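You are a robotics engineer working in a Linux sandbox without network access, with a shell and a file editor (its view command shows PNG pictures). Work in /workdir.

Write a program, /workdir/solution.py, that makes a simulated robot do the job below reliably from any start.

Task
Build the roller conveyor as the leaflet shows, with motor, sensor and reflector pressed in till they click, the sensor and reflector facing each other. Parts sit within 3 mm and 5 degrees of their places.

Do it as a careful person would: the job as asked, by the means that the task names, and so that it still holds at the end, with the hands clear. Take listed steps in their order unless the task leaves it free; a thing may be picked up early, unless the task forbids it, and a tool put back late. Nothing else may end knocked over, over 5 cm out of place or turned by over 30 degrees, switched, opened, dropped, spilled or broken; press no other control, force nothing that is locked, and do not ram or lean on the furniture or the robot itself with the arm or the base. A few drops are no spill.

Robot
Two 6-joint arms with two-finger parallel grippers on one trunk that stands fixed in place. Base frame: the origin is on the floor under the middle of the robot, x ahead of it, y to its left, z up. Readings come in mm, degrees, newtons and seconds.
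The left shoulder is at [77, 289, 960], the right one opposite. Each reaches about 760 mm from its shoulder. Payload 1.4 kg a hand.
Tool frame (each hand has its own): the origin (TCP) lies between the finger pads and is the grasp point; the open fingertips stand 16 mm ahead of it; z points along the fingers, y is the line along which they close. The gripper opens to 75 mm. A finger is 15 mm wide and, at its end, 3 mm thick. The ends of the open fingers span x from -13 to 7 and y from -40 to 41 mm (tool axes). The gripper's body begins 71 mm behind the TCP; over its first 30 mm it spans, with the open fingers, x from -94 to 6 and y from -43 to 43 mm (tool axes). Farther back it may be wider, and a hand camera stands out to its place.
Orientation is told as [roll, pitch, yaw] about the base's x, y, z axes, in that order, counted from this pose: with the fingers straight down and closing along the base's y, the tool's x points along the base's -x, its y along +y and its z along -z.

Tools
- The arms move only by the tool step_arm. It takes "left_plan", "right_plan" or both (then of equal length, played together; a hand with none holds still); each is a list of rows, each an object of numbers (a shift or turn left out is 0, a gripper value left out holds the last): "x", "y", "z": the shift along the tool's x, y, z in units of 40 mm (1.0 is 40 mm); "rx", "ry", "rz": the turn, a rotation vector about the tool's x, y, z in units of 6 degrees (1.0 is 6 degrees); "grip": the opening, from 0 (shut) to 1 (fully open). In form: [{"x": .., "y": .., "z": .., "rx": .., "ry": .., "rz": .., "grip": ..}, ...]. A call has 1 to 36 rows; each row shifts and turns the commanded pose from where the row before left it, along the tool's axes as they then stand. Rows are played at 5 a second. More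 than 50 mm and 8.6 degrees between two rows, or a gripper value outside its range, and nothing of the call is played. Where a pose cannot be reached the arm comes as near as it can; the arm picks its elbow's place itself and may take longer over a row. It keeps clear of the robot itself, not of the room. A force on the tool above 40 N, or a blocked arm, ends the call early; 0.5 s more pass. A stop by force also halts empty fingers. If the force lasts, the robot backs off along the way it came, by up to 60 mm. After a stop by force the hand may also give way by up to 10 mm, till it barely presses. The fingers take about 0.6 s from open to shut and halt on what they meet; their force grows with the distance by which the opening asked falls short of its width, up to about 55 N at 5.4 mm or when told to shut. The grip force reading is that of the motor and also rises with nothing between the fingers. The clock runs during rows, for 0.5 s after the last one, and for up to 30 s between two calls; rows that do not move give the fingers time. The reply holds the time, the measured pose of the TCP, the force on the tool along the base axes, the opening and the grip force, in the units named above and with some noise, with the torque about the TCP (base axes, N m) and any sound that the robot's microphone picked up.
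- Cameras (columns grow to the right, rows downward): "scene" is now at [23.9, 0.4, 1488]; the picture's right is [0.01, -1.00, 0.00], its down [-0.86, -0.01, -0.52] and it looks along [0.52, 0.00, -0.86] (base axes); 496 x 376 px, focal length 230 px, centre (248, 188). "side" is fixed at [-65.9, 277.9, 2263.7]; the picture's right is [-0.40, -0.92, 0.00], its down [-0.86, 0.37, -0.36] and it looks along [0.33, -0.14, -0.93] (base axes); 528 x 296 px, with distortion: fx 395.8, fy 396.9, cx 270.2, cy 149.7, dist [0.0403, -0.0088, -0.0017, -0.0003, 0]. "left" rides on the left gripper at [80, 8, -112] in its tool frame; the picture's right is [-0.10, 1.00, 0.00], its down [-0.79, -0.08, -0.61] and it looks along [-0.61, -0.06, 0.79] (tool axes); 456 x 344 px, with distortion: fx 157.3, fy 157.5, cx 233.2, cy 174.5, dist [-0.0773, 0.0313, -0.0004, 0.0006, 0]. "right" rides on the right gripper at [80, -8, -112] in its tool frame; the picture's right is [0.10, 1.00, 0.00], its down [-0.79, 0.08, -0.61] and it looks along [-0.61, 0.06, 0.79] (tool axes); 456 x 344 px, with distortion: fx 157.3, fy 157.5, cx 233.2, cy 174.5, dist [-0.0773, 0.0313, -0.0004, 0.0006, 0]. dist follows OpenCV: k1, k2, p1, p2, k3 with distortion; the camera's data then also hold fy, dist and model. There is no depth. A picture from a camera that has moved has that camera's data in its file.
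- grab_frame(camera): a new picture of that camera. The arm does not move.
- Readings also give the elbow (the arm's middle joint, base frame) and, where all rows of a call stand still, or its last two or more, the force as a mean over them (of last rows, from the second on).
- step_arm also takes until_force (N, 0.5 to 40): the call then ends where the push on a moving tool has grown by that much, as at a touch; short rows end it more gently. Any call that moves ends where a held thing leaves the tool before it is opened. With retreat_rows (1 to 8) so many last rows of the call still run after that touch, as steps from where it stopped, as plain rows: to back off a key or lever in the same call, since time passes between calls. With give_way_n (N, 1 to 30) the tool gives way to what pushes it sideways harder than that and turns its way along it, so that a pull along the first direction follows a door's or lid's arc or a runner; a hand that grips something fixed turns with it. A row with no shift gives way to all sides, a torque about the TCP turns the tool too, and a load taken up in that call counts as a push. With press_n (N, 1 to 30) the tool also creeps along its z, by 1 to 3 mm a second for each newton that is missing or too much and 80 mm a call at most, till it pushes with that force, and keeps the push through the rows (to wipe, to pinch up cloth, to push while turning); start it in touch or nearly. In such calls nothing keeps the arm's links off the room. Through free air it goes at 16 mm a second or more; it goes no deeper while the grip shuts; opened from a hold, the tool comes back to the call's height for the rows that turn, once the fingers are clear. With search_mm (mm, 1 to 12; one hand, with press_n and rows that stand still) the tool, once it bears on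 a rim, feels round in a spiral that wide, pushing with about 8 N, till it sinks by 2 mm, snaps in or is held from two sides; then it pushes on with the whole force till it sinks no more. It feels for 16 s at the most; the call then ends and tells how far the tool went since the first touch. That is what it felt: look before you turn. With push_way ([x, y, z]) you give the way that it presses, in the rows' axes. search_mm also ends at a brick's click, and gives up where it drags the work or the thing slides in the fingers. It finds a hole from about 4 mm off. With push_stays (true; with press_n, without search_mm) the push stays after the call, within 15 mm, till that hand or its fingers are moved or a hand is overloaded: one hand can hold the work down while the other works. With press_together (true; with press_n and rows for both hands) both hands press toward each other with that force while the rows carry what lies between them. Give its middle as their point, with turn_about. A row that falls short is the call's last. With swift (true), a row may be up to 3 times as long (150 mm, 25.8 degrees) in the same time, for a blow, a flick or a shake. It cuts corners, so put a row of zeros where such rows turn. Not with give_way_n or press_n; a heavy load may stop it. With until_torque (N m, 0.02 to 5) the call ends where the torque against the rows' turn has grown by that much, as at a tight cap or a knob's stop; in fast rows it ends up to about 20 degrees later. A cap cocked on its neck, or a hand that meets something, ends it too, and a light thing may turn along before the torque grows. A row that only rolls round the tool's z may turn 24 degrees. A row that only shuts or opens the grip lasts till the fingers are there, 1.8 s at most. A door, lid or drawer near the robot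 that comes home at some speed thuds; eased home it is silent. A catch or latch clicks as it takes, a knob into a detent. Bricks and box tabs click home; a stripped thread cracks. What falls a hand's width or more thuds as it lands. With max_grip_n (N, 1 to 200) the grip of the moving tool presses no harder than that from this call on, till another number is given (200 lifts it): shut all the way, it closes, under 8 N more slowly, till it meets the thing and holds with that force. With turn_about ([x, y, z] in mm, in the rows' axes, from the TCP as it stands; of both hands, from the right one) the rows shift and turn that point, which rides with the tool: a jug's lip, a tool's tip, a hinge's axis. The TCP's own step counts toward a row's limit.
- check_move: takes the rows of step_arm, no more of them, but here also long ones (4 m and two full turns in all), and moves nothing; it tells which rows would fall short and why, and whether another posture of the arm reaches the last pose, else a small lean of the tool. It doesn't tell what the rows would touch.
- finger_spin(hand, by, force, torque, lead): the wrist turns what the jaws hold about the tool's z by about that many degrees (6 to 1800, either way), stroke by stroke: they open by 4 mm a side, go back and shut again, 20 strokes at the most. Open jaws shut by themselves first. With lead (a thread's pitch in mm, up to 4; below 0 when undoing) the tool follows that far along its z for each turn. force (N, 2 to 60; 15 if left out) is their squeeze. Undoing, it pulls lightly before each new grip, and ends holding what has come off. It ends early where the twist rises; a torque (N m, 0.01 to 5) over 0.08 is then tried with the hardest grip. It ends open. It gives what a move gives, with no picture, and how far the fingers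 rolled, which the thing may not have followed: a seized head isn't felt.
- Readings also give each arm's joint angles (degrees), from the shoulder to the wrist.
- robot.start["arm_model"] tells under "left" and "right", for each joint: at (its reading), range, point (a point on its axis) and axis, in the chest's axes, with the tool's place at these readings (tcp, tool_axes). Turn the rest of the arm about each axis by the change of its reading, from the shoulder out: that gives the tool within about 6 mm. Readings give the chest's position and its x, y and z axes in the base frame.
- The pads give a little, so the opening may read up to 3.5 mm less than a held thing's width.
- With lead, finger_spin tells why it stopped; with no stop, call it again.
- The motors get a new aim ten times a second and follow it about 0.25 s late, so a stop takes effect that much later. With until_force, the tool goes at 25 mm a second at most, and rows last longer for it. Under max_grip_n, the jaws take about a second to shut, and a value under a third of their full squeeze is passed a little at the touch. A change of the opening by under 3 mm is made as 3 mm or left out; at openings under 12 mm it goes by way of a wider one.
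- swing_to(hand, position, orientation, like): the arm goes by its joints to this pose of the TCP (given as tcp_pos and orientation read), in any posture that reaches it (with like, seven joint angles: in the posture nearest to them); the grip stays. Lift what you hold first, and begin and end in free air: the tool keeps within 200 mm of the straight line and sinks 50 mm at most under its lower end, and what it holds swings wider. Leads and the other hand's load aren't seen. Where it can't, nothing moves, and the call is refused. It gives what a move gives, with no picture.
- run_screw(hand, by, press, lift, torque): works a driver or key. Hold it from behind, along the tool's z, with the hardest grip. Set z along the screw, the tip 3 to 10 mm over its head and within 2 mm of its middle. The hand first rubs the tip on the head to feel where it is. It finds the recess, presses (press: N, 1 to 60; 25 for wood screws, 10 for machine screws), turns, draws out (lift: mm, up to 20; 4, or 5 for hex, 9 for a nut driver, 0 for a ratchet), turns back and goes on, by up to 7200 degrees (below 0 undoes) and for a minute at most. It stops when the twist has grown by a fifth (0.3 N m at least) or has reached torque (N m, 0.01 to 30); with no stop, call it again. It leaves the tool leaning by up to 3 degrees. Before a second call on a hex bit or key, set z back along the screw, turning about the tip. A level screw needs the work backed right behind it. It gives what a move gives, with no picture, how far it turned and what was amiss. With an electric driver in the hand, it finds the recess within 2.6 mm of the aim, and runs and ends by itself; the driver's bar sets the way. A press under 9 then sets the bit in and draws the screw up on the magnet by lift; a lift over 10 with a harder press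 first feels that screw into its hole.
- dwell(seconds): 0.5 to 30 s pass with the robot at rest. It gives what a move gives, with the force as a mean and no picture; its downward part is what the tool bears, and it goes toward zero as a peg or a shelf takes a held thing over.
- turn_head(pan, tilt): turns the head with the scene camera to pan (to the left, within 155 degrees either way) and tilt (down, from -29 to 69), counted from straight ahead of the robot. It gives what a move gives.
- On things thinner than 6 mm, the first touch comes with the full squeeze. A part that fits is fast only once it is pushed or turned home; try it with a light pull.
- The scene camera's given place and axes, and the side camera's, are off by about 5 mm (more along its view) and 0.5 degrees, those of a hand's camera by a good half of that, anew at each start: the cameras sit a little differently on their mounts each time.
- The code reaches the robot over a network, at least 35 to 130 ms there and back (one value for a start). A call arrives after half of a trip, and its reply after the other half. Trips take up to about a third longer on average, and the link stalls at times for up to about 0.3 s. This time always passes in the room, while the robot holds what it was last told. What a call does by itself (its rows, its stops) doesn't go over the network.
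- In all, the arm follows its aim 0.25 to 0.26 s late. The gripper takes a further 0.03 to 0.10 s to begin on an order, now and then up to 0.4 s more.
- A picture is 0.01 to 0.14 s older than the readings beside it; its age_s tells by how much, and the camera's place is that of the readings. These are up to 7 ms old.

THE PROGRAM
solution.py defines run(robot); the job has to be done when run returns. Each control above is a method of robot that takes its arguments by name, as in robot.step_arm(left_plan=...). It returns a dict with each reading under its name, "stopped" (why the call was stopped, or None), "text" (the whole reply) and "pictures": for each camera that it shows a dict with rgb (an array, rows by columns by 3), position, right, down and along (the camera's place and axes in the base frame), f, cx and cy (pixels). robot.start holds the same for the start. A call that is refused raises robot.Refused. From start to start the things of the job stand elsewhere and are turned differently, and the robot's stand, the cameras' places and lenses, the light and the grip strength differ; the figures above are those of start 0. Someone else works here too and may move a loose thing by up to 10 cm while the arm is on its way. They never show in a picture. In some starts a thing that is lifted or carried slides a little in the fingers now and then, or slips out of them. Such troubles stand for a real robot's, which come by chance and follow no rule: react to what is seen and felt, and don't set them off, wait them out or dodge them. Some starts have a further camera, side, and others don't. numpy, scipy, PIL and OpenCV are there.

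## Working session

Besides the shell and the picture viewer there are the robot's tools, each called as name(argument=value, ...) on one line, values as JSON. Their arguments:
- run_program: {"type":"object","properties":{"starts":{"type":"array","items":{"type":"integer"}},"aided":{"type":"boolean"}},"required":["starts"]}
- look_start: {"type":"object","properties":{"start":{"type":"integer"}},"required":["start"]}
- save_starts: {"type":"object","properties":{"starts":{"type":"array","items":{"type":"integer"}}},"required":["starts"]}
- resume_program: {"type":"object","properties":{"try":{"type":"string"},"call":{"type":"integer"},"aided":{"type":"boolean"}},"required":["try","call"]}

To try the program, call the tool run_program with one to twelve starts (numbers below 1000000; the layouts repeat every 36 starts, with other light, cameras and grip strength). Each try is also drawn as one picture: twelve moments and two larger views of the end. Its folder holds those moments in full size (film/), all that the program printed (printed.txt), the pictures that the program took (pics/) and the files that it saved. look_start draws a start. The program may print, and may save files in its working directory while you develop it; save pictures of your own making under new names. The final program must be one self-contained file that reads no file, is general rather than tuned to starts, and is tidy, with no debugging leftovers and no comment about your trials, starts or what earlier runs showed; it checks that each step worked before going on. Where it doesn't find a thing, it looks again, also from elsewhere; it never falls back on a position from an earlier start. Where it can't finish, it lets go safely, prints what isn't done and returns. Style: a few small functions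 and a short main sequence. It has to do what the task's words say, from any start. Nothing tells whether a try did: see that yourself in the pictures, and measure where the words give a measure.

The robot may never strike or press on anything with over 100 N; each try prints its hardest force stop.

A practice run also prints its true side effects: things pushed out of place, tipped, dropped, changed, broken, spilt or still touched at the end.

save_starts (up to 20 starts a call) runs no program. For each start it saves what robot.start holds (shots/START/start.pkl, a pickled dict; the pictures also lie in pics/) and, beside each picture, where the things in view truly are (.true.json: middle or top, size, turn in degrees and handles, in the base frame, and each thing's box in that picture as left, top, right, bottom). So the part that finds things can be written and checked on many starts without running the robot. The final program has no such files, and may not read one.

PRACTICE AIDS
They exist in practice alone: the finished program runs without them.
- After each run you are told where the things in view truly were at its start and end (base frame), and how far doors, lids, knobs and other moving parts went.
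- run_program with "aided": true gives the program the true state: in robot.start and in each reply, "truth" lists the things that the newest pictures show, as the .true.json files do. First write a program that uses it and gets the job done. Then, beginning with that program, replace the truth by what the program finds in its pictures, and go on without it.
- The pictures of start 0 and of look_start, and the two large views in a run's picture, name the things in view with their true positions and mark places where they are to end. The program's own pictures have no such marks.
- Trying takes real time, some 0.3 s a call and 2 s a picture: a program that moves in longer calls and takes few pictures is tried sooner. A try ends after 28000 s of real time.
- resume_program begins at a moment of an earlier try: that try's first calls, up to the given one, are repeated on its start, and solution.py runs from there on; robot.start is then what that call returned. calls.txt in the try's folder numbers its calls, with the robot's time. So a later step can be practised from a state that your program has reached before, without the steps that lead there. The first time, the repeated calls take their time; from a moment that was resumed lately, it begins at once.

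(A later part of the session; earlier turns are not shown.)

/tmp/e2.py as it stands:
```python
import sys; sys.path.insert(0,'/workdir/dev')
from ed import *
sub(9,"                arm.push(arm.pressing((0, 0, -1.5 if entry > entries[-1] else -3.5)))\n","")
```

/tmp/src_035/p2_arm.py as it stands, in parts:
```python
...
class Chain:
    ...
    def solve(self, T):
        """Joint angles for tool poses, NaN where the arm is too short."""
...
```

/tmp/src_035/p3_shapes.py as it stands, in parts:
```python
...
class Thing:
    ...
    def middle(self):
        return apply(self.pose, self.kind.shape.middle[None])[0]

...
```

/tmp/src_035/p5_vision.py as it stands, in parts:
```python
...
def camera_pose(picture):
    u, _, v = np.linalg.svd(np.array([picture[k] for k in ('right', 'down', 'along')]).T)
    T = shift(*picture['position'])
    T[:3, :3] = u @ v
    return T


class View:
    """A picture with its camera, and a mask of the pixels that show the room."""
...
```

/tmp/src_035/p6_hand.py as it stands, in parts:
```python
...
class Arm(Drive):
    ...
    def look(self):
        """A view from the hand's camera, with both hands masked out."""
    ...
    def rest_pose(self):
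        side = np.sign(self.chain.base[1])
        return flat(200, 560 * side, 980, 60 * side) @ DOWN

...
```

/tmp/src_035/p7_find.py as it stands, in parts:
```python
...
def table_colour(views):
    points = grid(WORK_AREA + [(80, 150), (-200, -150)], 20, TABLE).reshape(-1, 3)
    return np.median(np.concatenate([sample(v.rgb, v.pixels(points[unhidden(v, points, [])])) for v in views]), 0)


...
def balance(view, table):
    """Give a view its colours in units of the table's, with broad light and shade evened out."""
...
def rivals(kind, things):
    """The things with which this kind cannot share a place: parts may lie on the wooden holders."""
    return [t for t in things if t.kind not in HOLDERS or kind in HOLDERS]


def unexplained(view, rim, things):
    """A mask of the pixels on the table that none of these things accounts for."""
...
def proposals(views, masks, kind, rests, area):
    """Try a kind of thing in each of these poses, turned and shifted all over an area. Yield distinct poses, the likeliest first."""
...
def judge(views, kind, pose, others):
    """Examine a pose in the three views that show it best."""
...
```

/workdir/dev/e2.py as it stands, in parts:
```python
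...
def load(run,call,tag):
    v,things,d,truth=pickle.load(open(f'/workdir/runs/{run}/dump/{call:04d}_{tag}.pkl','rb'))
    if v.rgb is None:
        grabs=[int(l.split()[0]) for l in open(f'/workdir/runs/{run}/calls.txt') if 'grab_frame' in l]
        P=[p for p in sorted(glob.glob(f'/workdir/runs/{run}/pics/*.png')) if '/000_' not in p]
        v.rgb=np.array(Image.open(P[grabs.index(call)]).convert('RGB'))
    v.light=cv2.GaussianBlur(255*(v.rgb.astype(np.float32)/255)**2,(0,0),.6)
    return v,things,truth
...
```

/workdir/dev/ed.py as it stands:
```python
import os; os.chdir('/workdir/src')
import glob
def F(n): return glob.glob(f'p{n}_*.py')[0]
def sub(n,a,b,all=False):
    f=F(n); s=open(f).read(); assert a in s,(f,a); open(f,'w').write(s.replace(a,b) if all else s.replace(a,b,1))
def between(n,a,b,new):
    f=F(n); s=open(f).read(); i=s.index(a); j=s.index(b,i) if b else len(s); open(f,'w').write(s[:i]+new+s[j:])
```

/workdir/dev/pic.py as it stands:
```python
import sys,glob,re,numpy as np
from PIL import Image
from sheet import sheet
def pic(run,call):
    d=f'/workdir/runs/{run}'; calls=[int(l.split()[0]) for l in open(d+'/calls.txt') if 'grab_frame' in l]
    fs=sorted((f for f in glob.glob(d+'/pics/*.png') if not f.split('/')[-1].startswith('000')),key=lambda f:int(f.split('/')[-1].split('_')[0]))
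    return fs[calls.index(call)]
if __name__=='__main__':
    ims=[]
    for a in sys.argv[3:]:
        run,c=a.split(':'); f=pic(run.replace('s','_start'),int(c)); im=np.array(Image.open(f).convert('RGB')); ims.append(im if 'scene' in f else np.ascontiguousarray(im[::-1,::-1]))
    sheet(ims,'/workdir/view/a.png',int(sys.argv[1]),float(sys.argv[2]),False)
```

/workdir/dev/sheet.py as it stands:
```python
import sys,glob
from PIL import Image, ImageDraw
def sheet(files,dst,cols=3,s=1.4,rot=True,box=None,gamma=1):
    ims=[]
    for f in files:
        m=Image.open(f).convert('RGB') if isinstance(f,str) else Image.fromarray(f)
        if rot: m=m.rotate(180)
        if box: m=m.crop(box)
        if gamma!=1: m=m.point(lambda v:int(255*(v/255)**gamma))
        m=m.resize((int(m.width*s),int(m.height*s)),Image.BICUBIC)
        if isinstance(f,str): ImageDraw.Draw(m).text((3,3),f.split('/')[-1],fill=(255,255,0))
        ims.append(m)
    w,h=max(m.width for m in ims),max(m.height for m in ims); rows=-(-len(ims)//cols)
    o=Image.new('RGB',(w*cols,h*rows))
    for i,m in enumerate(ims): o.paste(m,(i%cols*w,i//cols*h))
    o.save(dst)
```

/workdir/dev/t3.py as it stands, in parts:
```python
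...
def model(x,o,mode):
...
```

```bash
cd /workdir/dev; grep -n "guide rail" ../runs/035_start114/notes.txt | grep -E "find|refresh" | head -8 | cut -c1-140; awk '$1>=889 && $1<=935' ../runs/035_start114/notes.txt | grep -E "guide rail|spot" | cut -c1-140; python3 pic.py 3 1.2 035s114:4 035s114:712 035s114:725 035s114:728 035s114:740 035s114:807
```

```text
3:4 5s find guide rail 0.80 1.10 [260.8 348.3 747.9] off [1.8 -9.7 -0.1]
4:4 5s find guide rail 0.80 0.54 [553.7 455.8 748.1] off [294.7 97.8 0.1]
16:4 5s find guide rail 0.65 0.51 [337.8 -191.5 756.0] off [78.8 -549.5 8.0]
23:69 157s find guide rail 0.80 0.49 [338.0 -191.3 756.0] off [79.0 -549.3 8.0]
25:69 157s find guide rail 0.65 0.49 [338.0 -191.3 756.0] off [79.0 -549.3 8.0]
31:72 164s find guide rail 0.70 0.29 [327.2 -183.4 756.2] off [68.2 -541.4 8.2]
32:72 164s find guide rail 0.55 0.29 [327.2 -183.4 756.2] off [68.2 -541.4 8.2]
37:75 170s find guide rail 0.70 0.29 [327.2 -183.4 756.2] off [68.2 -541.4 8.2]
889 1849s spot [475.0 270.0 755.0] None 1
889 1849s find guide rail 0.70 0.30 [313.6 -219.5 756.0] off [-108.4 -317.5 -61.0]
889 1849s find guide rail 0.55 0.30 [313.6 -219.5 756.0] off [-108.4 -317.5 -61.0]
892 1856s spot [310.0 540.0 755.0] None 1
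892 1856s find guide rail 0.70 0.30 [313.6 -219.5 756.0] off [-108.4 -317.5 -61.0]
892 1856s find guide rail 0.55 0.30 [313.6 -219.5 756.0] off [-108.4 -317.5 -61.0]
895 1862s spot [220.0 405.0 755.0] None 1
895 1862s find guide rail 0.70 1.33 [192.3 498.4 747.6] off [0.3 -5.6 -0.4]
898 1868s refresh guide rail 1.00 1.23 1.28 off [-0.6 -5.3 -0.4]
898 1868s spot [191.4 498.7 747.6] guide rail 1
898 1868s TROUBLE the guide rail is not where it was
905 1880s refresh guide rail 1.00 1.27 1.24 off [0.2 -5.1 0.2]
905 1880s room [1.66] [guide rail]
905 1880s take guide rail 1.66 left 86 34.00
907 1887s refresh guide rail 0.93 1.20 1.39 off [-0.9 -4.8 -0.4]
```

View /workdir/view/a.png

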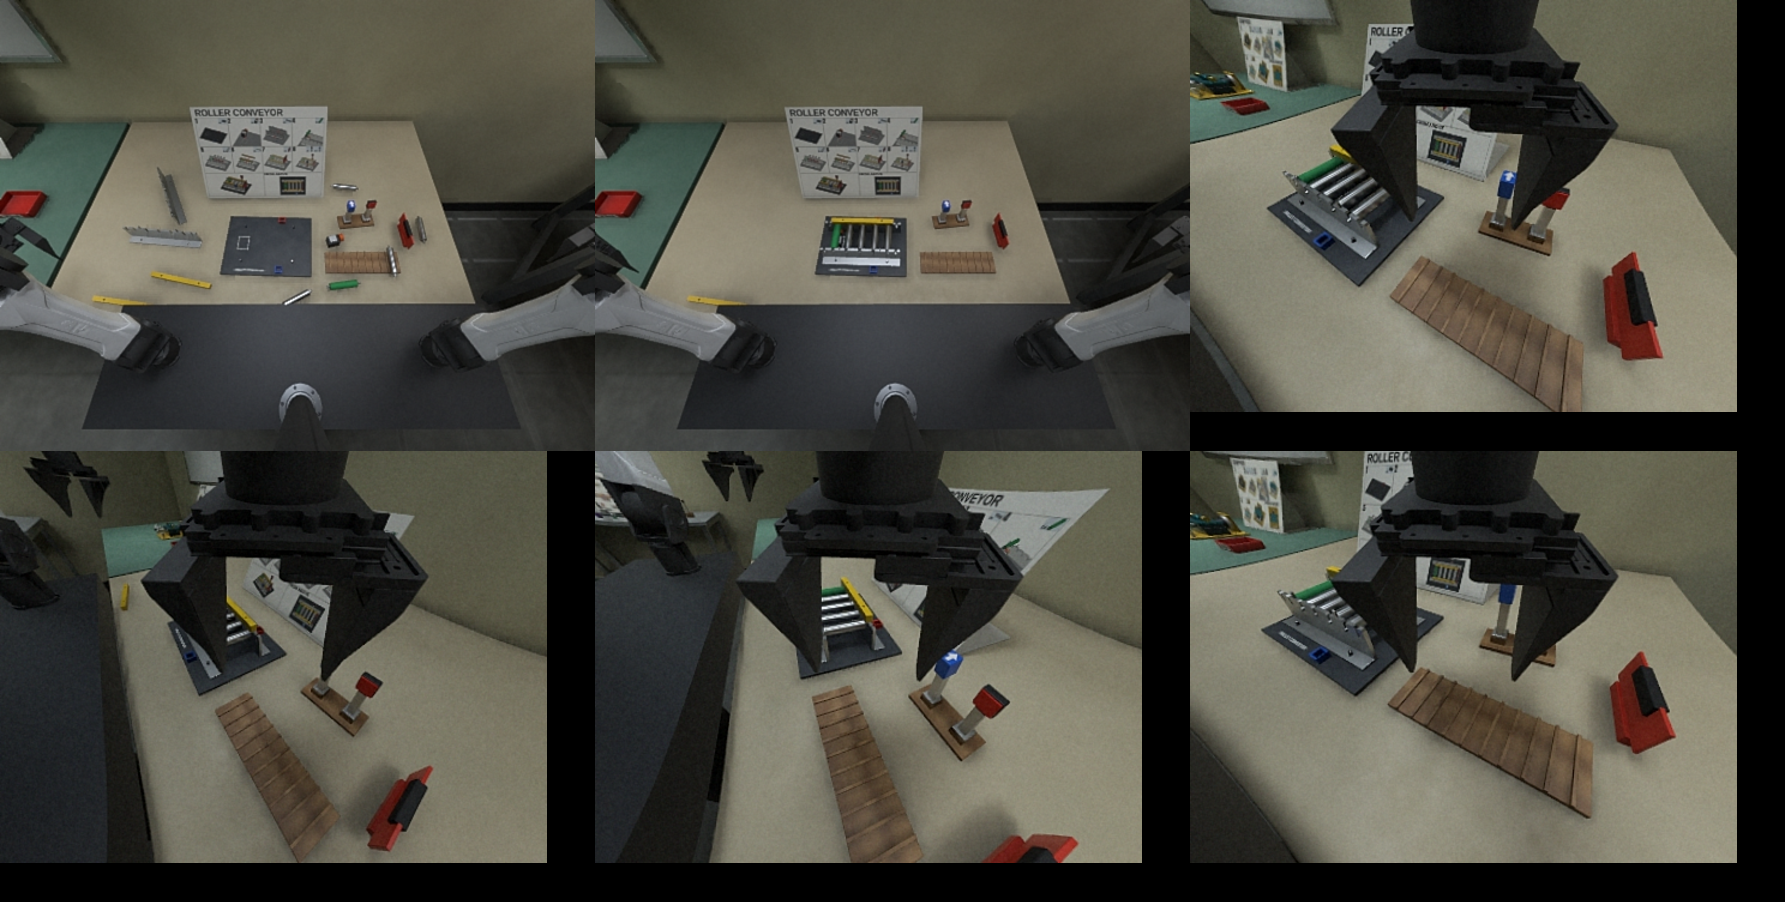

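```bash
cd /workdir/dev; awk '$1<=182' ../runs/035_start114/notes.txt | grep -E " spot | seek " | cut -c1-100 | paste - - | cut -c1-150; grep -c " spot " ../runs/035_start*/notes.txt | cut -d/ -f3,4 | paste - - - -; for s in 112 117 122 123 125 128 129 130 131 134 138; do awk '/ take /{print FILENAME, $1, $2; exit}' ../runs/035_start$s/notes.txt | cut -d/ -f3,4; done | paste - - - -
```

```text
72 164s spot [567.5 447.7 774.5] side frame 1	75 170s spot [394.9 436.4 772.8] side frame 1
78 176s spot [259.1 351.9 748.0] guide rail 1	81 184s spot [200.6 1.8 751.1] steel roller 1
86 198s spot [391.0 -123.7 752.4] motor 1	89 204s spot [242.8 -138.9 751.8] drive roller 1
92 210s spot [602.7 -175.4 750.2] steel roller 1	95 216s spot [318.0 -288.2 757.9] steel roller 1
98 221s spot [434.3 -416.6 749.9] steel roller 1	101 227s spot [205.0 -480.0 755.0] None 1
104 234s spot [337.9 -178.7 756.1] None 1	108 246s spot [190.0 -405.0 755.0] None 1
111 253s spot [715.0 -510.0 755.0] None 1	116 264s spot [430.0 570.0 755.0] None 1
118 273s spot [700.0 375.0 755.0] None 1	123 287s spot [205.0 -285.0 755.0] None 1
128 298s spot [415.0 360.0 755.0] None 1	133 310s spot [580.0 -420.0 755.0] None 1
138 322s spot [205.0 165.0 755.0] None 1	142 334s spot [220.0 555.0 755.0] None 1
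145 341s spot [700.0 555.0 755.0] None 1	150 354s spot [700.0 -120.0 755.0] None 1
154 367s spot [220.0 405.0 755.0] None 1	158 377s spot [535.0 105.0 755.0] None 1
167 392s seek guide rail 0.15 ([259.0, 358.0, 748.0], 78.0, 0) [-0.4 0.1 0.9] off [253.5 -304.1 104.	
035_start112/notes.txt:86	035_start114/notes.txt:41	035_start117/notes.txt:17	035_start122/notes.txt:7
035_start123/notes.txt:10	035_start125/notes.txt:10	035_start128/notes.txt:13	035_start129/notes.txt:10
035_start130/notes.txt:12	035_start131/notes.txt:14	035_start134/notes.txt:9	035_start138/notes.txt:9
035_start112/notes.txt 200 429s	035_start117/notes.txt 134 285s	035_start122/notes.txt 91 177s	035_start123/notes.txt 99 197s
035_start125/notes.txt 105 232s	035_start128/notes.txt 117 276s	035_start129/notes.txt 102 218s	035_start130/notes.txt 109 233s
035_start131/notes.txt 113 220s	035_start134/notes.txt 99 232s	035_start138/notes.txt 106 274s	
```

```bash
cd /workdir; awk '$1>=555 && $1<=725' runs/035_start122/notes.txt | grep -E "roller|TROUBLE|close|STEP" | grep -v twins | cut -c1-140 | awk 'NR<60'
```

```text
557 978s STEP 5 steel roller
562 995s refresh steel roller 1.00 0.65 3.38 off [-2.2 5.8 -0.6]
562 995s refresh steel roller 0.86 0.73 26.45 off [2.6 -6.9 -0.2]
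562 995s room [1.45] [steel roller]
562 995s take steel roller 1.45 right 24 42.00
565 1000s refresh steel roller 1.00 0.42 3.07 off [-3.6 7.5 -0.3]
567 1002s close 30 0.33 75.61 [-2.2 3.2 0.2 0.0 -0.0 5.4]
567 1002s close 30 0.27 149.93 [-1.4 0.8 -0.3 0.0 -0.0 1.2]
567 1002s TROUBLE the steel roller is not where it was
578 1027s refresh steel roller 1.00 0.78 2.25 off [1.0 -0.2 -1.2]
578 1027s room [1.20] [steel roller]
578 1027s take steel roller 1.20 left 35 42.00
581 1032s refresh steel roller 1.00 0.73 1.47 off [0.2 -0.1 -0.5]
583 1034s close 30 0.67 77.40 [-0.7 -0.8 -0.7 -0.0 -0.0 -0.1]
583 1034s close 30 0.63 147.63 [-0.3 -0.2 -0.3 -0.1 -0.0 0.1]
585 1036s close 0 0.56 81.28 [-0.7 -0.8 -0.9 -0.2 -0.0 0.3]
585 1036s close 0 0.60 230.48 [-0.2 -0.1 -0.3 -0.2 -0.0 -0.0]
647 1124s STEP 6 steel roller
652 1139s refresh steel roller 1.00 0.30 3.91 off [-4.5 6.3 -0.4]
652 1139s room [0.99] [steel roller]
652 1139s take steel roller 0.99 right 25 42.00
655 1146s refresh steel roller 1.00 0.58 8.87 off [-9.2 3.0 -1.6]
657 1149s close 30 0.34 77.70 [0.4 2.4 0.7 -0.0 0.0 3.2]
657 1149s close 30 0.33 152.76 [-0.0 0.7 0.8 0.0 -0.0 1.5]
659 1151s close 0 0.28 82.73 [2.5 -1.9 1.8 0.0 -0.0 -4.6]
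659 1151s TROUBLE the steel roller is not where it was
670 1170s refresh steel roller 1.00 0.56 10.03 off [0.0 5.3 0.0]
670 1170s room [1.37] [steel roller]
670 1170s take steel roller 1.37 right 5 42.00
673 1176s refresh steel roller 1.00 0.56 6.35 off [-3.1 7.7 -0.8]
675 1178s close 30 0.34 78.28 [-1.1 2.4 1.0 0.1 -0.1 1.8]
675 1178s close 30 0.33 149.77 [-0.4 0.9 0.1 0.0 -0.1 0.5]
677 1180s close 0 0.29 84.55 [-0.0 -3.7 1.1 -0.0 0.1 -4.0]
677 1180s TROUBLE the steel roller is not where it was
688 1201s refresh steel roller 1.00 0.71 1.80 off [-1.0 5.6 -0.6]
688 1201s refresh steel roller 0.95 0.77 0.62 off [2.4 -7.1 -0.1]
688 1201s room [1.89] [steel roller]
688 1201s take steel roller 1.89 right 23 42.00
691 1206s refresh steel roller 1.00 0.39 7.07 off [-2.5 8.1 -0.2]
693 1208s close 30 0.42 76.29 [0.8 -5.6 1.1 0.1 -0.1 -5.1]
693 1208s close 30 0.24 149.31 [-0.1 -0.3 -0.4 -0.1 0.1 0.2]
693 1208s TROUBLE the steel roller is not where it was
704 1227s refresh steel roller 1.00 0.58 4.59 off [0.5 1.9 -1.5]
704 1227s room [2.51] [steel roller]
704 1227s take steel roller 2.51 right 45 42.00
707 1234s refresh steel roller 1.00 0.75 7.47 off [3.8 -2.0 -0.5]
709 1237s close 30 0.49 78.31 [-0.5 -0.9 -1.0 0.0 -0.1 0.0]
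709 1237s close 30 0.51 148.00 [0.0 -0.4 -1.3 0.1 -0.2 -0.0]
711 1239s close 0 0.57 82.83 [-1.9 0.8 1.0 0.0 0.0 0.9]
711 1239s close 0 0.48 229.20 [0.2 0.6 -1.3 0.1 -0.4 0.0]
```

```bash
cd /workdir/dev; awk '$1>=138 && $1<=158' ../runs/035_start114/notes.txt | grep -E " find " | cut -c1-100; python3 pic.py 4 1.0 035s114:142 035s114:154 035s114:895 035s114:116 035s122:562 035s122:567 035s122:659 035s122:693
```

```text
138 322s find guide rail 0.70 0.45 [338.0 -190.8 756.0] off [79.0 -548.8 8.0]
138 322s find guide rail 0.55 0.45 [338.0 -190.8 756.0] off [79.0 -548.8 8.0]
142 334s find guide rail 0.70 0.47 [338.0 -190.8 756.0] off [79.0 -548.8 8.0]
142 334s find guide rail 0.55 0.47 [338.0 -190.8 756.0] off [79.0 -548.8 8.0]
145 341s find guide rail 0.70 0.47 [338.0 -190.8 756.0] off [79.0 -548.8 8.0]
145 341s find guide rail 0.55 0.47 [338.0 -190.8 756.0] off [79.0 -548.8 8.0]
150 354s find guide rail 0.70 0.47 [338.0 -190.8 756.0] off [79.0 -548.8 8.0]
150 354s find guide rail 0.55 0.47 [338.0 -190.8 756.0] off [79.0 -548.8 8.0]
154 367s find guide rail 0.70 0.47 [338.0 -190.8 756.0] off [79.0 -548.8 8.0]
154 367s find guide rail 0.55 0.47 [338.0 -190.8 756.0] off [79.0 -548.8 8.0]
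158 377s find guide rail 0.70 0.42 [297.4 -177.7 756.3] off [38.4 -535.7 8.3]
158 377s find guide rail 0.55 0.42 [297.4 -177.7 756.3] off [38.4 -535.7 8.3]
```

View /workdir/view/a.png

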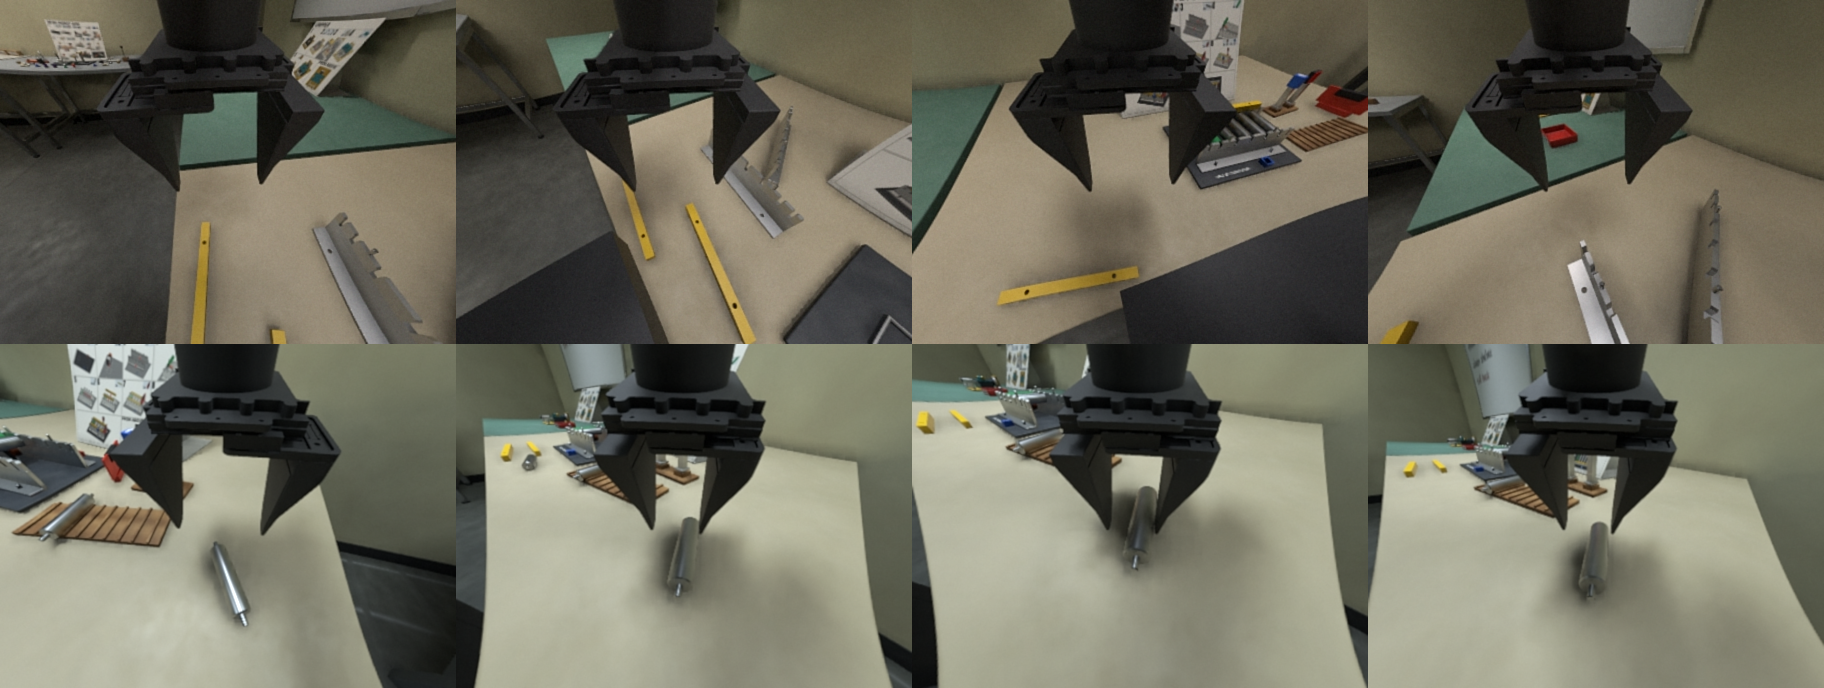

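```bash
cd /workdir; cat src/p5_vision.py; cat dev/e2.py | head -20
```

```text
# ---------------------------------------------------------------- fitting shapes to the edges in pictures

def camera_pose(picture):
    u, _, v = np.linalg.svd(np.array([picture[k] for k in ('right', 'down', 'along')]).T)
    T = shift(*picture['position'])
    T[:3, :3] = u @ v
    return T


class View:
    """A picture with its camera, and a mask of the pixels that show the room."""

    def __init__(self, picture):
        self.rgb, self.pose = picture['rgb'], camera_pose(picture)
        self.f = np.array([picture['f'], picture.get('fy', picture['f'])])
        self.centre = np.array([picture['cx'], picture['cy']]) - 0.5
        self.dist = np.array(picture.get('dist', np.zeros(5)), float)
        self.grounds = ['table']      # the colours against which things are looked for
        self.light = cv2.GaussianBlur(255 * (self.rgb.astype(np.float32) / 255) ** 2, (0, 0), 0.6)
        rows, columns = np.indices(self.rgb.shape[:2])
        self.mask = np.uint8(norm((np.dstack([columns, rows]) - self.centre) / self.f, axis=2) < 1.25)
        self.mask[:3] = self.mask[-3:] = self.mask[:, :3] = self.mask[:, -3:] = 0

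    def pixels(self, points, pose=None):
        x, y, z = np.moveaxis(apply(inv(self.pose if pose is None else pose), points), -1, 0)
        x, y = np.clip(np.array([x, y]) / np.maximum(z, 1e-3), -9, 9)
        r = np.minimum(x * x + y * y, 4)
        k1, k2, p1, p2, k3 = self.dist
        g = 1 + r * (k1 + r * (k2 + r * k3))
        return np.stack([x * g + 2 * p1 * x * y + p2 * (r + 2 * x * x),
                         y * g + p1 * (r + 2 * y * y) + 2 * p2 * x * y], -1) * self.f + self.centre

    def outline(self, points, mask, value=0, grow=2):
        """Paint the outline of a convex body into a mask."""
        hull = cv2.convexHull(self.pixels(points).round().astype(np.int32))
        cv2.fillConvexPoly(mask, hull, value)
        cv2.polylines(mask, [hull], True, value, 2 * grow + 1)

    def cover(self, balls):
        """Mask out what lies behind these balls."""
        star = np.array(list(itertools.product((-1, 0, 1), repeat=3)))
        star = star / np.maximum(norm(star, axis=1), 1)[:, None]
        for ball in balls[apply(inv(self.pose), balls[:, :3])[:, 2] > balls[:, 3] + 10]:
            self.outline(ball[:3] + (ball[3] + 2) * star, self.mask, grow=1)


def sample(image, pixels, how=cv2.INTER_LINEAR):
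    grid = np.atleast_3d(pixels.T).T if pixels.ndim == 2 else pixels
    values = cv2.remap(image, np.ascontiguousarray(grid, np.float32), None, how) if pixels.size else image[:1, :0]
    return values[0] if pixels.ndim == 2 else values


def unhidden(view, points, things):
    """Which of these points the camera can see past the hand and the things."""
    seen = sample(view.mask, view.pixels(points), cv2.INTER_NEAREST) > 0
    for thing in things:
        shape, back = thing.kind.shape, inv(thing.pose)
        eye, local = (back @ view.pose)[:3, 3], apply(back, points)
        rays = (local - eye) / norm(local - eye, axis=1)[:, None]
        near = np.flatnonzero(seen & (norm(np.cross(rays, shape.middle - eye), axis=1) < shape.radius))
        if len(near):
            seen[near] = ~shape.hides(eye, local[near])
    return seen


Edges = namedtuple('Edges', 'points tangents lengths sizes')


def visible_edges(view, group, others=()):
    """The edge points of a group of things that show in a view. Creases count less than outlines."""
    rows = []
    for thing in group:
        shape = thing.kind.shape
        a, b = (((inv(thing.pose) @ view.pose)[:3, 3] - shape.points) * shape.normals).sum(-1)
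        shown = np.where(shape.smooth, a * b < 0, (a > 0) | (b > 0))
        rows.append(np.c_[apply(thing.pose, shape.points), shape.tangents @ thing.pose[:3, :3].T, shape.lengths,
                          np.where((a * b < 0) | shape.drawn, 1, 0.3)][shown])
    rows = np.concatenate(rows)
    rows = rows[unhidden(view, rows[:, :3], [*group, *others])]
    return Edges(rows[:, :3], rows[:, 3:6], rows[:, 6], rows[:, 7])


def nearest_edge(view, pixels, normals, blur):
    """How far along each normal the likeliest edge lies, and how far to trust it."""
    steps = np.arange(-int(2.5 * blur + 2), int(2.5 * blur + 2) + 0.1, 0.5)
    lines, aside = pixels[:, None] + steps[:, None] * normals[:, None], normals[:, None, ::-1] * [-1.2, 1.2]
    light = sum(sample(view.light, lines + k * aside) for k in (-1, 0, 1)) / 3
    slope = norm(light[:, 2:] - light[:, :-2], axis=2) / 1.73
    a, b, c = slope[:, :-2], slope[:, 1:-1], slope[:, 2:]
    peak = (b > a) & (b >= c)
    offsets = steps[2:-2] + 0.25 * peak * (c - a) / np.maximum(2 * b - a - c, 1e-6)
    contrast = b / (2 * light[:, 2:-2].mean(2) + 12.5)
    trust = peak * contrast ** 2 / (contrast ** 2 + 0.035 ** 2) * np.exp(-0.5 * (offsets / blur) ** 2)
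    rank = trust * np.sqrt(contrast)
    best = np.arange(len(rank)), rank.argmax(1)
    return offsets[best], trust[best] * rank[best] / (rank.sum(1) + 1e-9)


Match = namedtuple('Match', 'slopes offsets weights size')


def match(view, edges, motion, frame, blur):
    """Compare edge points, moved by a motion, with the picture. Slopes are pixels per twist of the moved frame."""
    if not len(edges.points):
        return Match(np.zeros((0, 6)), np.zeros(0), np.zeros(0), 0.0)
    local, frame = apply(inv(frame), edges.points), motion @ frame
    pixels = view.pixels(apply(frame, local + 0.1 * np.eye(4)[:, None, 1:]))
    pixels, slopes = pixels[0], np.moveaxis(pixels[1:] - pixels[0], 0, -1) * 10
    along = (slopes @ (edges.tangents @ (inv(motion) @ frame)[:3, :3])[..., None])[..., 0]
    scale = norm(along, axis=1) + 1e-9
    normals = along[:, ::-1] * [1, -1] / scale[:, None]
    offsets, trust = nearest_edge(view, pixels, normals, blur)
    across, sizes = (normals[:, None] @ slopes)[:, 0], edges.sizes * np.minimum(scale * edges.lengths / 3, 1.5)
    return Match(np.c_[across, np.cross(local, across)], offsets, trust * sizes, sizes.sum())


Fit = namedtuple('Fit', 'motion quality size information')
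COARSE, FINE = (5, 5, 3.5, 3.5, 2.5, 2, 1.4, 1, 1), (2, 1.4, 1.4, 1, 1, 1)


def doubt(view, frame):
    """The covariance that remains however many edges one view matches: mostly of the distance."""
    sight = np.r_[(inv(frame) @ view.pose)[:3, 3], 0, 0, 0]
    return np.diag(np.repeat([0.3, 0.017], 3) ** 2) + np.outer(sight, sight) * 0.02 ** 2


def fit(views, group, frame, leeway, blurs=FINE, others=(), edges=None, wary=False):
    """The motion that lays a group of things onto their edges in the views.

    The leeway tells how far, in mm and degrees along the axes of the frame, the group is likely to be off."""
    prior, state = np.diag(1 / (np.array(leeway) * np.repeat([1, np.pi / 180], 3)) ** 2), np.eye(4)
    edges = edges or [visible_edges(view, group, others) for view in views]
    for blur in blurs:
        matches = [match(view, e, frame @ state @ inv(frame), frame, blur) for view, e in zip(views, edges)]
        information, pull = np.zeros((6, 6)), -prior @ untwist(state)
        for view, m in zip(views, matches):
            weighted = m.slopes.T * m.weights / blur ** 2
            weighted = np.linalg.solve(np.eye(6) + wary * weighted @ m.slopes @ doubt(view, frame), weighted)
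            information, pull = information + weighted @ m.slopes, pull + weighted @ m.offsets
        state = state @ twist(np.linalg.solve(information + prior, pull))
    size = sum(m.size for m in matches)
    return Fit(frame @ state @ inv(frame), sum(m.weights.sum() for m in matches) / (size + 1e-9), size, information)
from harness import *
from PIL import Image
import glob
def load(run,call,tag):
    v,things,d,truth=pickle.load(open(f'/workdir/runs/{run}/dump/{call:04d}_{tag}.pkl','rb'))
    if v.rgb is None:
        grabs=[int(l.split()[0]) for l in open(f'/workdir/runs/{run}/calls.txt') if 'grab_frame' in l]
        P=[p for p in sorted(glob.glob(f'/workdir/runs/{run}/pics/*.png')) if '/000_' not in p]
        v.rgb=np.array(Image.open(P[grabs.index(call)]).convert('RGB'))
    v.light=cv2.GaussianBlur(255*(v.rgb.astype(np.float32)/255)**2,(0,0),.6)
    return v,things,truth
def zoom(v,things,s=8,m=25,group=None):
    uv=v.pixels(apply(things[0].pose,things[0].kind.shape.corners)); lo=np.maximum(uv.min(0)-m,0).astype(int)*s; hi=(uv.max(0)+m).astype(int)*s
    return [draw(v,g,s=s,crop=False)[lo[1]:hi[1],lo[0]:hi[0]][::-1,::-1] for g in ([],things)]
if __name__=='__main__':
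    from sheet import sheet
    ims=[]
    for r,c in (('017_start14',118),('017_start24',67)):
        v,t,_=load(r,c,'bed'); ims+=zoom(v,t,s=7,m=18)
    sheet([np.ascontiguousarray(i) for i in ims],'/workdir/view/a.png',2,1,False)
```

```bash
cd /workdir/dev; cat > rv.py <<'EOF'
from e2 import *
import json,core,sys
core.note=lambda *a,**k:None
from pic import pic
def cell_of(run,step=0): return pickle.load(open(f'/workdir/runs/{run}/step{step}.pkl','rb'))[0]
def picture(run,call):
    f=pic(run,call); d=json.load(open(f[:-4]+'.json')); d['rgb']=np.array(Image.open(f).convert('RGB')); return f.split('_')[-1][:-4],d
class Mock:
    def __init__(s,name,p): s.p={'pictures':{name:p}}
    def grab_frame(s,camera): return s.p
def view_of(cell,run,call,width=75):
    name,p=picture(run,call)
    if name=='scene':
        v=View(p); balance(v,table_colour([v])); return v
    arm=next(a for a in cell.arms if a.side==name); arm.robot=Mock(name,p); arm.width=width
    q=arm.model.solve(camera_pose(p)@inv(arm.mount)); arm.reading=q; arm.q=q; arm.accept=lambda q:None
    arm.partner.q=arm.partner.model.solve(arm.partner.rest_pose())
    return cell.look(arm)
EOF
cat > t1.py <<'EOF'
from rv import *
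run='035_start114'; c=cell_of(run,1); S=view_of(c,run,69)
print(c.rim[np.abs(c.rim[:,1]-480)<60][:,0].min(), c.rim[:,0].min(), [ (t.kind.name,t.middle.round()) for t in c.things if t.kind is RAIL])
ims=[]
for call in (142,154):
    v=view_of(c,run,call)
    m=unexplained(v,c.rim,rivals(RAIL,c.things)); ims.append(np.ascontiguousarray((v.rgb*(0.4+0.6*m[...,None])).astype(np.uint8)[::-1,::-1]))
    masks=[unexplained(x,c.rim,rivals(RAIL,c.things)) for x in (S,v)]
    for p in itertools.islice(proposals([S,v],masks,RAIL,RAIL.rests,WORK_AREA),5): t,s=judge([S,v],RAIL,p,c.things); print(call,p[:3,3].round(),t.middle.round(),round(s,2))
ims.append((S.rgb*(0.4+0.6*masks[0][...,None])).astype(np.uint8))
from sheet import sheet; sheet(ims,'/workdir/view/a.png',3,1.2,False)
EOF
python3 t1.py
```

```text
202.0 202.0 [('guide rail', array([259., 353., 748.]))]
142 [ 286. -188.  740.] [ 281. -186.  756.] 0.18
142 [ 338. -192.  740.] [ 338. -191.  756.] 0.47
142 [ 322. -180.  740.] [ 327. -183.  756.] 0.28
142 [ 334. -204.  740.] [ 337. -203.  756.] 0.26
142 [ 286. -216.  740.] [ 281. -214.  756.] 0.24
154 [ 286. -188.  740.] [ 281. -186.  756.] 0.18
154 [ 338. -192.  740.] [ 338. -191.  756.] 0.47
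154 [ 322. -180.  740.] [ 327. -183.  756.] 0.28
154 [ 334. -204.  740.] [ 337. -203.  756.] 0.26
154 [ 286. -216.  740.] [ 281. -214.  756.] 0.24
```

View /workdir/view/a.png

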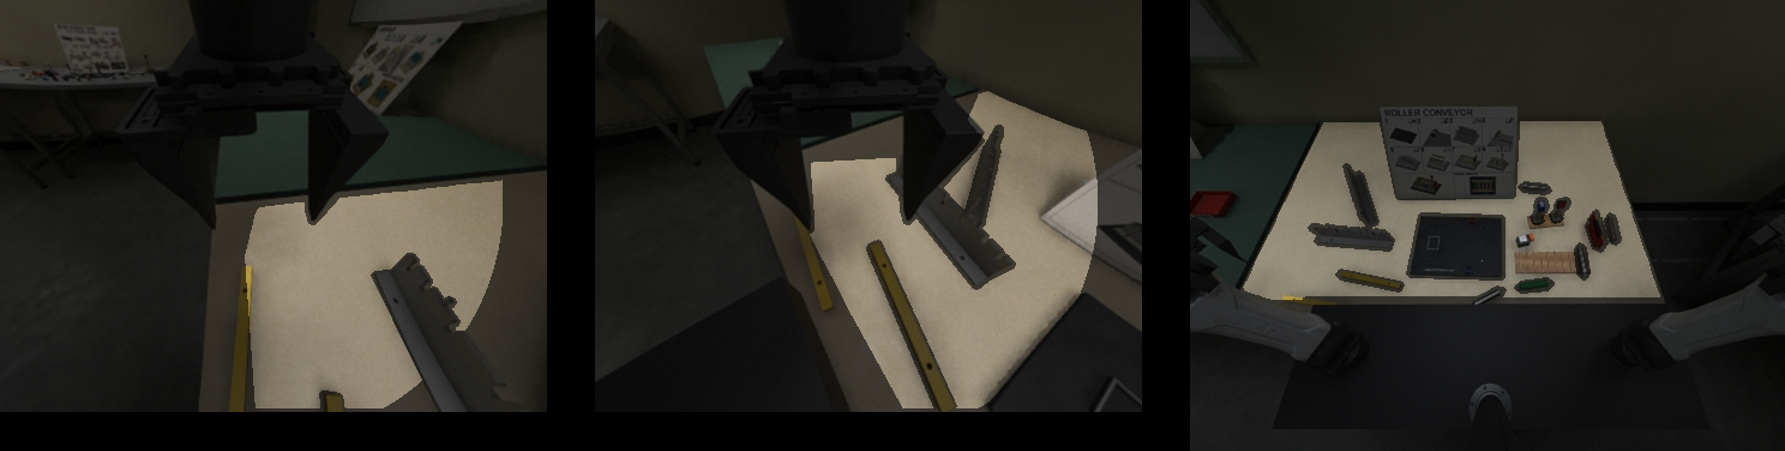

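```bash
cd /workdir; for x in 117:711 122:952; do s=${x%:*}; n=${x#*:}; echo "== $x"; awk -v n=$n '$1>=n-70 && $1<=n+45' runs/035_start$s/notes.txt | grep -E " (take|both|dipped|rubbed|seated|check|TROUBLE|watch|detour) " | cut -c1-130; done
```

```text
== 117:711
648 1229s dipped 11.50 [0.2 -0.2 10.9 0.0 -0.2 0.5]
651 1237s rubbed 11.50 [-1.7 1.3 11.4 0.5 0.8 0.9]
653 1240s watch 7.61 409.89 89.44
657 1246s both [-1.8 2.8 47.8 0.3 0.6 0.5] true [1.3 45.3 111.7] err [0.5 0.2 2.2]
660 1249s both [-4.4 -7.7 23.7 -1.1 1.9 0.4] true [4.3 51.9 86.7] err [0.0 0.4 3.1]
665 1254s dipped 11.50 [-0.3 -1.2 13.4 1.1 0.6 0.0]
668 1261s rubbed 11.50 [-0.7 0.3 12.4 1.9 1.7 0.7]
670 1264s watch 4.86 409.78 96.78
674 1269s both [0.4 1.5 45.1 1.8 1.1 0.5] true [-0.1 42.4 108.7] err [-0.2 0.7 2.5]
679 1275s dipped 11.50 [-1.1 -1.4 13.1 -0.3 -0.5 0.3]
682 1283s rubbed 11.50 [-2.9 -1.4 12.6 -0.3 0.4 0.7]
684 1286s watch 5.21 409.89 89.31
688 1291s both [-3.4 -0.4 47.5 -0.4 0.1 0.8] true [3.3 45.0 112.7] err [0.4 1.2 0.9]
691 1293s both [-4.4 -4.8 23.7 -1.2 1.1 0.1] true [4.7 47.8 87.7] err [-0.0 1.3 2.1]
706 1303s dipped 11.50 [0.3 -0.4 11.5 0.3 -0.3 0.1]
709 1311s rubbed 11.50 [-0.2 0.4 11.2 1.0 0.7 0.9]
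711 1314s TROUBLE the guide rail does not go in
717 1331s detour 10.30 6.86
728 1355s take guide rail 1.55 left 15 34.00
739 1374s watch 3.49 323.18 93.36
744 1385s both [2.0 3.2 48.6 1.0 -0.5 -0.2] true [-1.1 42.6 112.7] err [-0.6 2.1 2.0]
747 1390s dipped 11.50 [-2.4 -0.6 12.6 -0.2 0.6 -0.1]
750 1398s rubbed 11.50 [-0.8 -1.0 12.6 -0.6 0.1 -0.1]
752 1401s watch 7.23 409.77 85.43
756 1406s both [-0.0 -2.7 44.6 -0.3 -0.3 -0.1] true [0.3 45.4 109.7] err [-0.1 1.2 1.0]
== 122:952
882 1532s watch 5.09 409.37 89.15
886 1540s both [0.9 4.3 50.9 -0.0 0.4 -0.6] true [-0.3 -48.0 114.7] err [-0.1 -1.5 2.3]
893 1546s dipped 11.50 [-0.5 0.3 14.7 -0.8 0.2 0.1]
896 1554s rubbed 11.50 [-1.2 1.6 12.8 1.3 0.8 0.2]
898 1558s watch 7.60 409.77 87.56
902 1563s both [-0.6 1.4 42.0 1.4 1.0 -0.1] true [0.6 -46.0 104.7] err [0.4 -1.7 3.4]
905 1565s both [-2.4 -4.6 18.4 -1.8 1.1 -0.3] true [2.4 -40.9 80.7] err [0.4 -2.1 3.8]
908 1569s dipped 11.50 [-0.5 -1.1 14.5 -0.6 0.5 -0.2]
911 1576s rubbed 11.50 [-2.8 -0.2 14.0 1.1 1.3 -0.4]
913 1580s watch 5.22 409.76 86.58
917 1583s both [-1.1 3.3 43.2 1.2 0.4 -0.4] true [1.7 -48.0 105.7] err [-0.0 -1.7 3.6]
926 1591s dipped 11.50 [-0.2 -2.4 15.6 -1.2 -0.3 0.2]
929 1599s rubbed 11.50 [-3.0 -3.1 14.8 -0.1 0.9 0.1]
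931 1602s watch 5.21 409.75 87.19
935 1605s both [-1.9 -0.5 51.0 0.0 1.9 0.0] true [2.6 -44.9 112.7] err [-0.3 -1.3 4.4]
938 1607s both [-3.8 -2.3 21.9 -2.7 0.5 -0.2] true [4.4 -40.9 81.7] err [-0.1 -3.0 6.3]
947 1614s dipped 11.50 [0.0 -0.7 17.2 -1.7 -0.8 0.1]
950 1622s rubbed 11.50 [-5.4 -1.4 15.6 -0.4 1.0 0.1]
952 1625s TROUBLE the guide rail does not go in
961 1644s detour 12.88 8.48
971 1664s take guide rail 1.37 left 15 34.00
982 1683s watch 4.74 409.76 94.05
986 1690s both [2.8 1.3 49.0 0.2 -0.6 0.1] true [-0.4 -47.0 111.7] err [-2.1 -0.4 3.4]
995 1698s dipped 11.50 [-2.0 -1.8 12.3 0.1 0.4 0.2]
```

```bash
cd /workdir; for f in runs/033_start*/notes.txt runs/035_start*/notes.txt; do awk -v f=$(echo $f | cut -d/ -f2 | sed s/_start/s/) '$3=="STEP"{s=$4} $3=="watch"{n[s]++} END{printf "%s:", f; for(i=0;i<13;i++) printf " %d", n[i]; print ""}' $f; done | paste - - ; awk '$1>=630 && $1<=680' runs/035_start117/notes.txt | grep -E " (take|bed|both|dipped|rubbed|aimed|nudge) " | cut -c1-130 | head -32
```

```text
033s102: 0 0 0 0 0 0 0 0 0 0 0 0 0	033s103: 1 1 2 1 1 1 1 1 1 1 1 1 1
033s72: 1 1 1 1 1 1 3 1 1 1 1 1 1	033s74: 1 1 1 1 1 1 1 1 2 1 1 1 1
033s75: 1 1 1 1 1 2 1 1 1 1 1 1 1	033s77: 1 1 1 9 1 1 1 4 1 1 2 1 1
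033s80: 1 1 1 1 1 1 1 1 1 1 1 1 1	033s82: 1 1 1 2 2 1 1 1 1 1 1 1 2
033s83: 1 1 1 2 1 1 1 1 1 1 2 1 1	033s88: 1 1 1 1 1 2 1 2 1 1 1 1 1
033s89: 1 1 1 1 1 1 8 0 0 0 0 0 0	033s97: 1 2 1 2 1 1 1 1 1 1 1 1 1
035s112: 1 1 1 1 1 1 1 0 0 0 0 0 0	035s114: 1 1 1 1 1 1 1 1 1 1 1 1 1
035s117: 1 1 1 1 1 1 1 1 6 2 1 1 1	035s122: 1 2 1 1 1 1 1 1 1 7 2 1 1
035s123: 1 1 1 1 1 1 1 1 1 1 1 1 1	035s125: 1 1 1 1 1 1 2 2 1 1 2 1 1
035s128: 1 1 2 1 2 1 1 1 1 2 1 1 1	035s129: 0 0 0 0 0 0 0 0 0 0 0 0 0
035s130: 1 1 1 1 1 1 1 1 1 1 1 1 1	035s131: 1 1 1 1 1 1 1 1 1 1 1 1 1
035s134: 2 1 1 2 1 1 2 0 0 0 0 0 0	035s138: 0 0 0 0 0 0 0 0 0 0 0 0 0
638 1222s bed [0.5 0.7 50.2 0.1 0.3 0.3] true [-0.7 45.5 112.7] err [0.4 -0.1 3.6]
639 1222s both [0.3 1.0 49.0 0.1 -0.4 0.2] true [-0.7 45.5 112.7] err [0.7 -0.1 2.4]
641 1224s bed [-0.6 -2.5 16.3 -0.7 0.2 -0.2] true [-0.3 48.5 81.7] err [1.2 0.2 0.7]
642 1225s nudge [-1.2 -0.6 0.6] [-0.2 -0.1 0.2] [0.00 -0.47 0.00 0.00 -0.26 0.46]
643 1225s bed [-0.7 -2.3 16.2 -0.7 0.3 0.1] true [-0.3 48.5 81.7] err [1.2 0.1 0.6]
644 1226s nudge [-1.0 -0.5 0.6] [-0.2 -0.1 -0.1] [0.00 -0.47 -0.00 0.00 -0.25 0.22]
645 1226s bed [-0.8 -2.3 16.4 -0.7 0.3 0.1] true [-0.3 48.5 81.7] err [1.4 0.1 0.8]
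646 1227s nudge [-1.0 -0.4 0.6] [-0.2 -0.1 -0.1] [0.00 -0.45 0.00 -0.00 -0.22 0.24]
647 1227s bed [-0.9 -1.9 16.7 -0.8 0.4 0.6] true [0.6 47.4 81.7] err [0.6 0.8 1.1]
647 1227s aimed [0.3 -0.8 2.8 -0.3 -0.2 -0.6] [0.3 -0.2 1.0] 4
648 1229s dipped 11.50 [0.2 -0.2 10.9 0.0 -0.2 0.5]
649 1229s bed [-0.1 -0.8 12.4 -0.3 -0.0 0.6] true [-0.5 46.5 77.7] err [0.9 0.6 0.8]
651 1237s bed [-1.7 1.3 11.4 0.5 0.8 0.9] true [1.2 44.3 77.7] err [0.7 0.9 -0.2]
651 1237s rubbed 11.50 [-1.7 1.3 11.4 0.5 0.8 0.9]
656 1246s bed [-2.3 1.1 46.2 0.4 0.6 0.9] true [1.3 45.3 111.7] err [1.2 0.1 0.6]
657 1246s both [-1.8 2.8 47.8 0.3 0.6 0.5] true [1.3 45.3 111.7] err [0.5 0.2 2.2]
659 1249s bed [-4.2 -4.2 23.3 -1.1 1.3 0.2] true [4.3 51.9 86.7] err [-0.1 0.4 2.7]
660 1249s both [-4.4 -7.7 23.7 -1.1 1.9 0.4] true [4.3 51.9 86.7] err [0.0 0.4 3.1]
661 1251s nudge [-4.7 1.6 -0.8] [0.5 0.2 -0.4] [0.00 0.57 0.00 1.05 -0.35 -0.32]
662 1251s bed [-2.2 -5.2 21.4 -0.3 1.3 -0.0] true [1.9 49.2 85.7] err [0.3 0.7 1.8]
663 1252s nudge [-2.5 -0.1 -0.4] [0.3 -0.2 0.0] [0.00 0.22 -0.00 0.44 -0.40 0.00]
664 1252s bed [-1.7 -3.2 20.7 0.3 1.2 -0.0] true [1.6 47.2 84.7] err [0.1 0.7 2.1]
664 1252s aimed [-0.9 0.0 -1.2 0.7 -1.1 0.0] [0.3 -0.2 1.0] 3
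665 1254s dipped 11.50 [-0.3 -1.2 13.4 1.1 0.6 0.0]
666 1254s bed [-0.2 -1.1 13.7 1.0 0.6 0.0] true [0.3 45.4 76.7] err [-0.0 0.6 3.1]
668 1261s bed [-0.7 0.3 12.4 1.9 1.7 0.7] true [0.0 43.4 75.7] err [0.6 1.3 2.8]
668 1261s rubbed 11.50 [-0.7 0.3 12.4 1.9 1.7 0.7]
673 1269s bed [-0.2 1.7 45.6 1.9 1.4 0.6] true [-0.1 42.4 108.7] err [0.2 0.9 3.0]
674 1269s both [0.4 1.5 45.1 1.8 1.1 0.5] true [-0.1 42.4 108.7] err [-0.2 0.7 2.5]
676 1272s bed [-5.0 -3.4 23.9 -1.2 1.2 -0.5] true [5.6 46.7 87.7] err [-0.4 1.0 2.3]
677 1273s nudge [0.2 2.6 -0.9] [0.2 0.1 0.5] [0.00 0.67 0.00 0.00 0.81 0.81]
678 1273s bed [-2.3 -3.7 20.9 -1.3 0.1 0.4] true [2.6 47.1 84.7] err [-0.0 0.9 2.3]
```

```bash
cd /workdir/dev; grep -n "MOTOR = Kind" -A8 ../src/p3_shapes.py | tail -6; cat mo6.py | head -30; cat ed.py; ls ../runs/035_start138/dump | grep take | head; ls ../runs/035_start129/dump | head -5
```

```text
235-             + [g for s in (-90, 90) for g in grasps(30, [(0, 3, 0), (0, 8.5, 4)], STEEP_PITCHES, facing=shift(z=15) @ turn('x', s))],
236-             give(LEANS[:5], SKEWS), [np.eye(4), shift(z=31.7) @ turn('y', -5.1) @ turn('x', 180)]
237-             + [shift(z=14) @ turn('x', s) for s in (-90, 90)],
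238-             [tipped(a, 14) for a in (-25, -12, 12, 25)])
239-SENSOR = Kind('sensor', post_shape(box('blue', 13, 10, (74, 104)), box('paper', (-9.3, 0.5), 2.9, (104, 104.2)),
240-                                   Solid('paper', [(0.5, -7.7), (11.4, 0), (0.5, 7.7)], 104, 104.2)),
from e2 import *
import core
core.note=lambda *a,**k:None
np.set_printoptions(linewidth=200,suppress=True)
cell,part,truth=pickle.load(open('/workdir/runs/034_start102/dump/0114_take.pkl','rb')); things=cell.things; kind=MOTOR
def table(grips,widths,slack,n=10):
  exact=part.pose@grips; pads=exact@shift(z=PAD); about=flat(*pads[:, :3, 3].T, np.degrees(np.arctan2(pads[:, 0, 1], -pads[:, 1, 1])))
  rows=[]
  for lean,skew,extra in slack:
    tools=about@turn('z',skew)@turn('x',lean)@inv(about)@exact; wide=opened(widths,5+abs(skew)/3+abs(lean)/5)
    for a,arm in enumerate(cell.arms):
        e=effort(arm,tools,wide,things)
        for g in np.flatnonzero(np.isfinite(e)):
            q=arm.chain.solve(tools[g])
            up=arm.chain.solve(shift(z=np.arange(0,161,20))@tools[g]); bk=arm.chain.solve(tools[g]@shift(z=-np.arange(0,101,20)))
            rows.append((e[g],a,g,lean,skew,strain(arm.chain,q),clearance(arm_balls(arm.chain,q[None],wide[g][None]),things)[0],off_mount(arm,q[None],wide[g][None])[0],np.nanmin(off_mount(arm,up,np.full(9,wide[g]))),np.nanmin(off_mount(arm,bk,np.full(6,wide[g]))),*tools[g][:3,2]*100,*q))
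  R=np.array(sorted(rows)); print(len(R)); print(R[:n].round().astype(int))
table(kind.grips,kind.widths,kind.slack,6)
print('more lean'); table(kind.grips,kind.widths,give([0,-10,10,-20,20,-30,30],[0,-15,15,-30,30,-45,45]),8)
G=[g for s in (-90, 90) for g in grasps(30, [(x, z, 0) for x in(0,-8,8) for z in (3,6,9)], STEEP_PITCHES, facing=shift(z=15) @ turn('x', s))]
print('higher'); table(np.array([g[0] for g in G]),np.array([g[1] for g in G]),kind.slack,8)
import os; os.chdir('/workdir/src')
import glob
def F(n): return glob.glob(f'p{n}_*.py')[0]
def sub(n,a,b,all=False):
    f=F(n); s=open(f).read(); assert a in s,(f,a); open(f,'w').write(s.replace(a,b) if all else s.replace(a,b,1))
def between(n,a,b,new):
    f=F(n); s=open(f).read(); i=s.index(a); j=s.index(b,i) if b else len(s); open(f,'w').write(s[:i]+new+s[j:])
0106_take.pkl
0127_take.pkl
0143_take.pkl
0163_take.pkl
0176_take.pkl
0195_take.pkl
0208_take.pkl
0221_take.pkl
0242_take.pkl
0106_close.pkl
0117_take.pkl
0128_take.pkl
0136_take.pkl
0150_take.pkl
```

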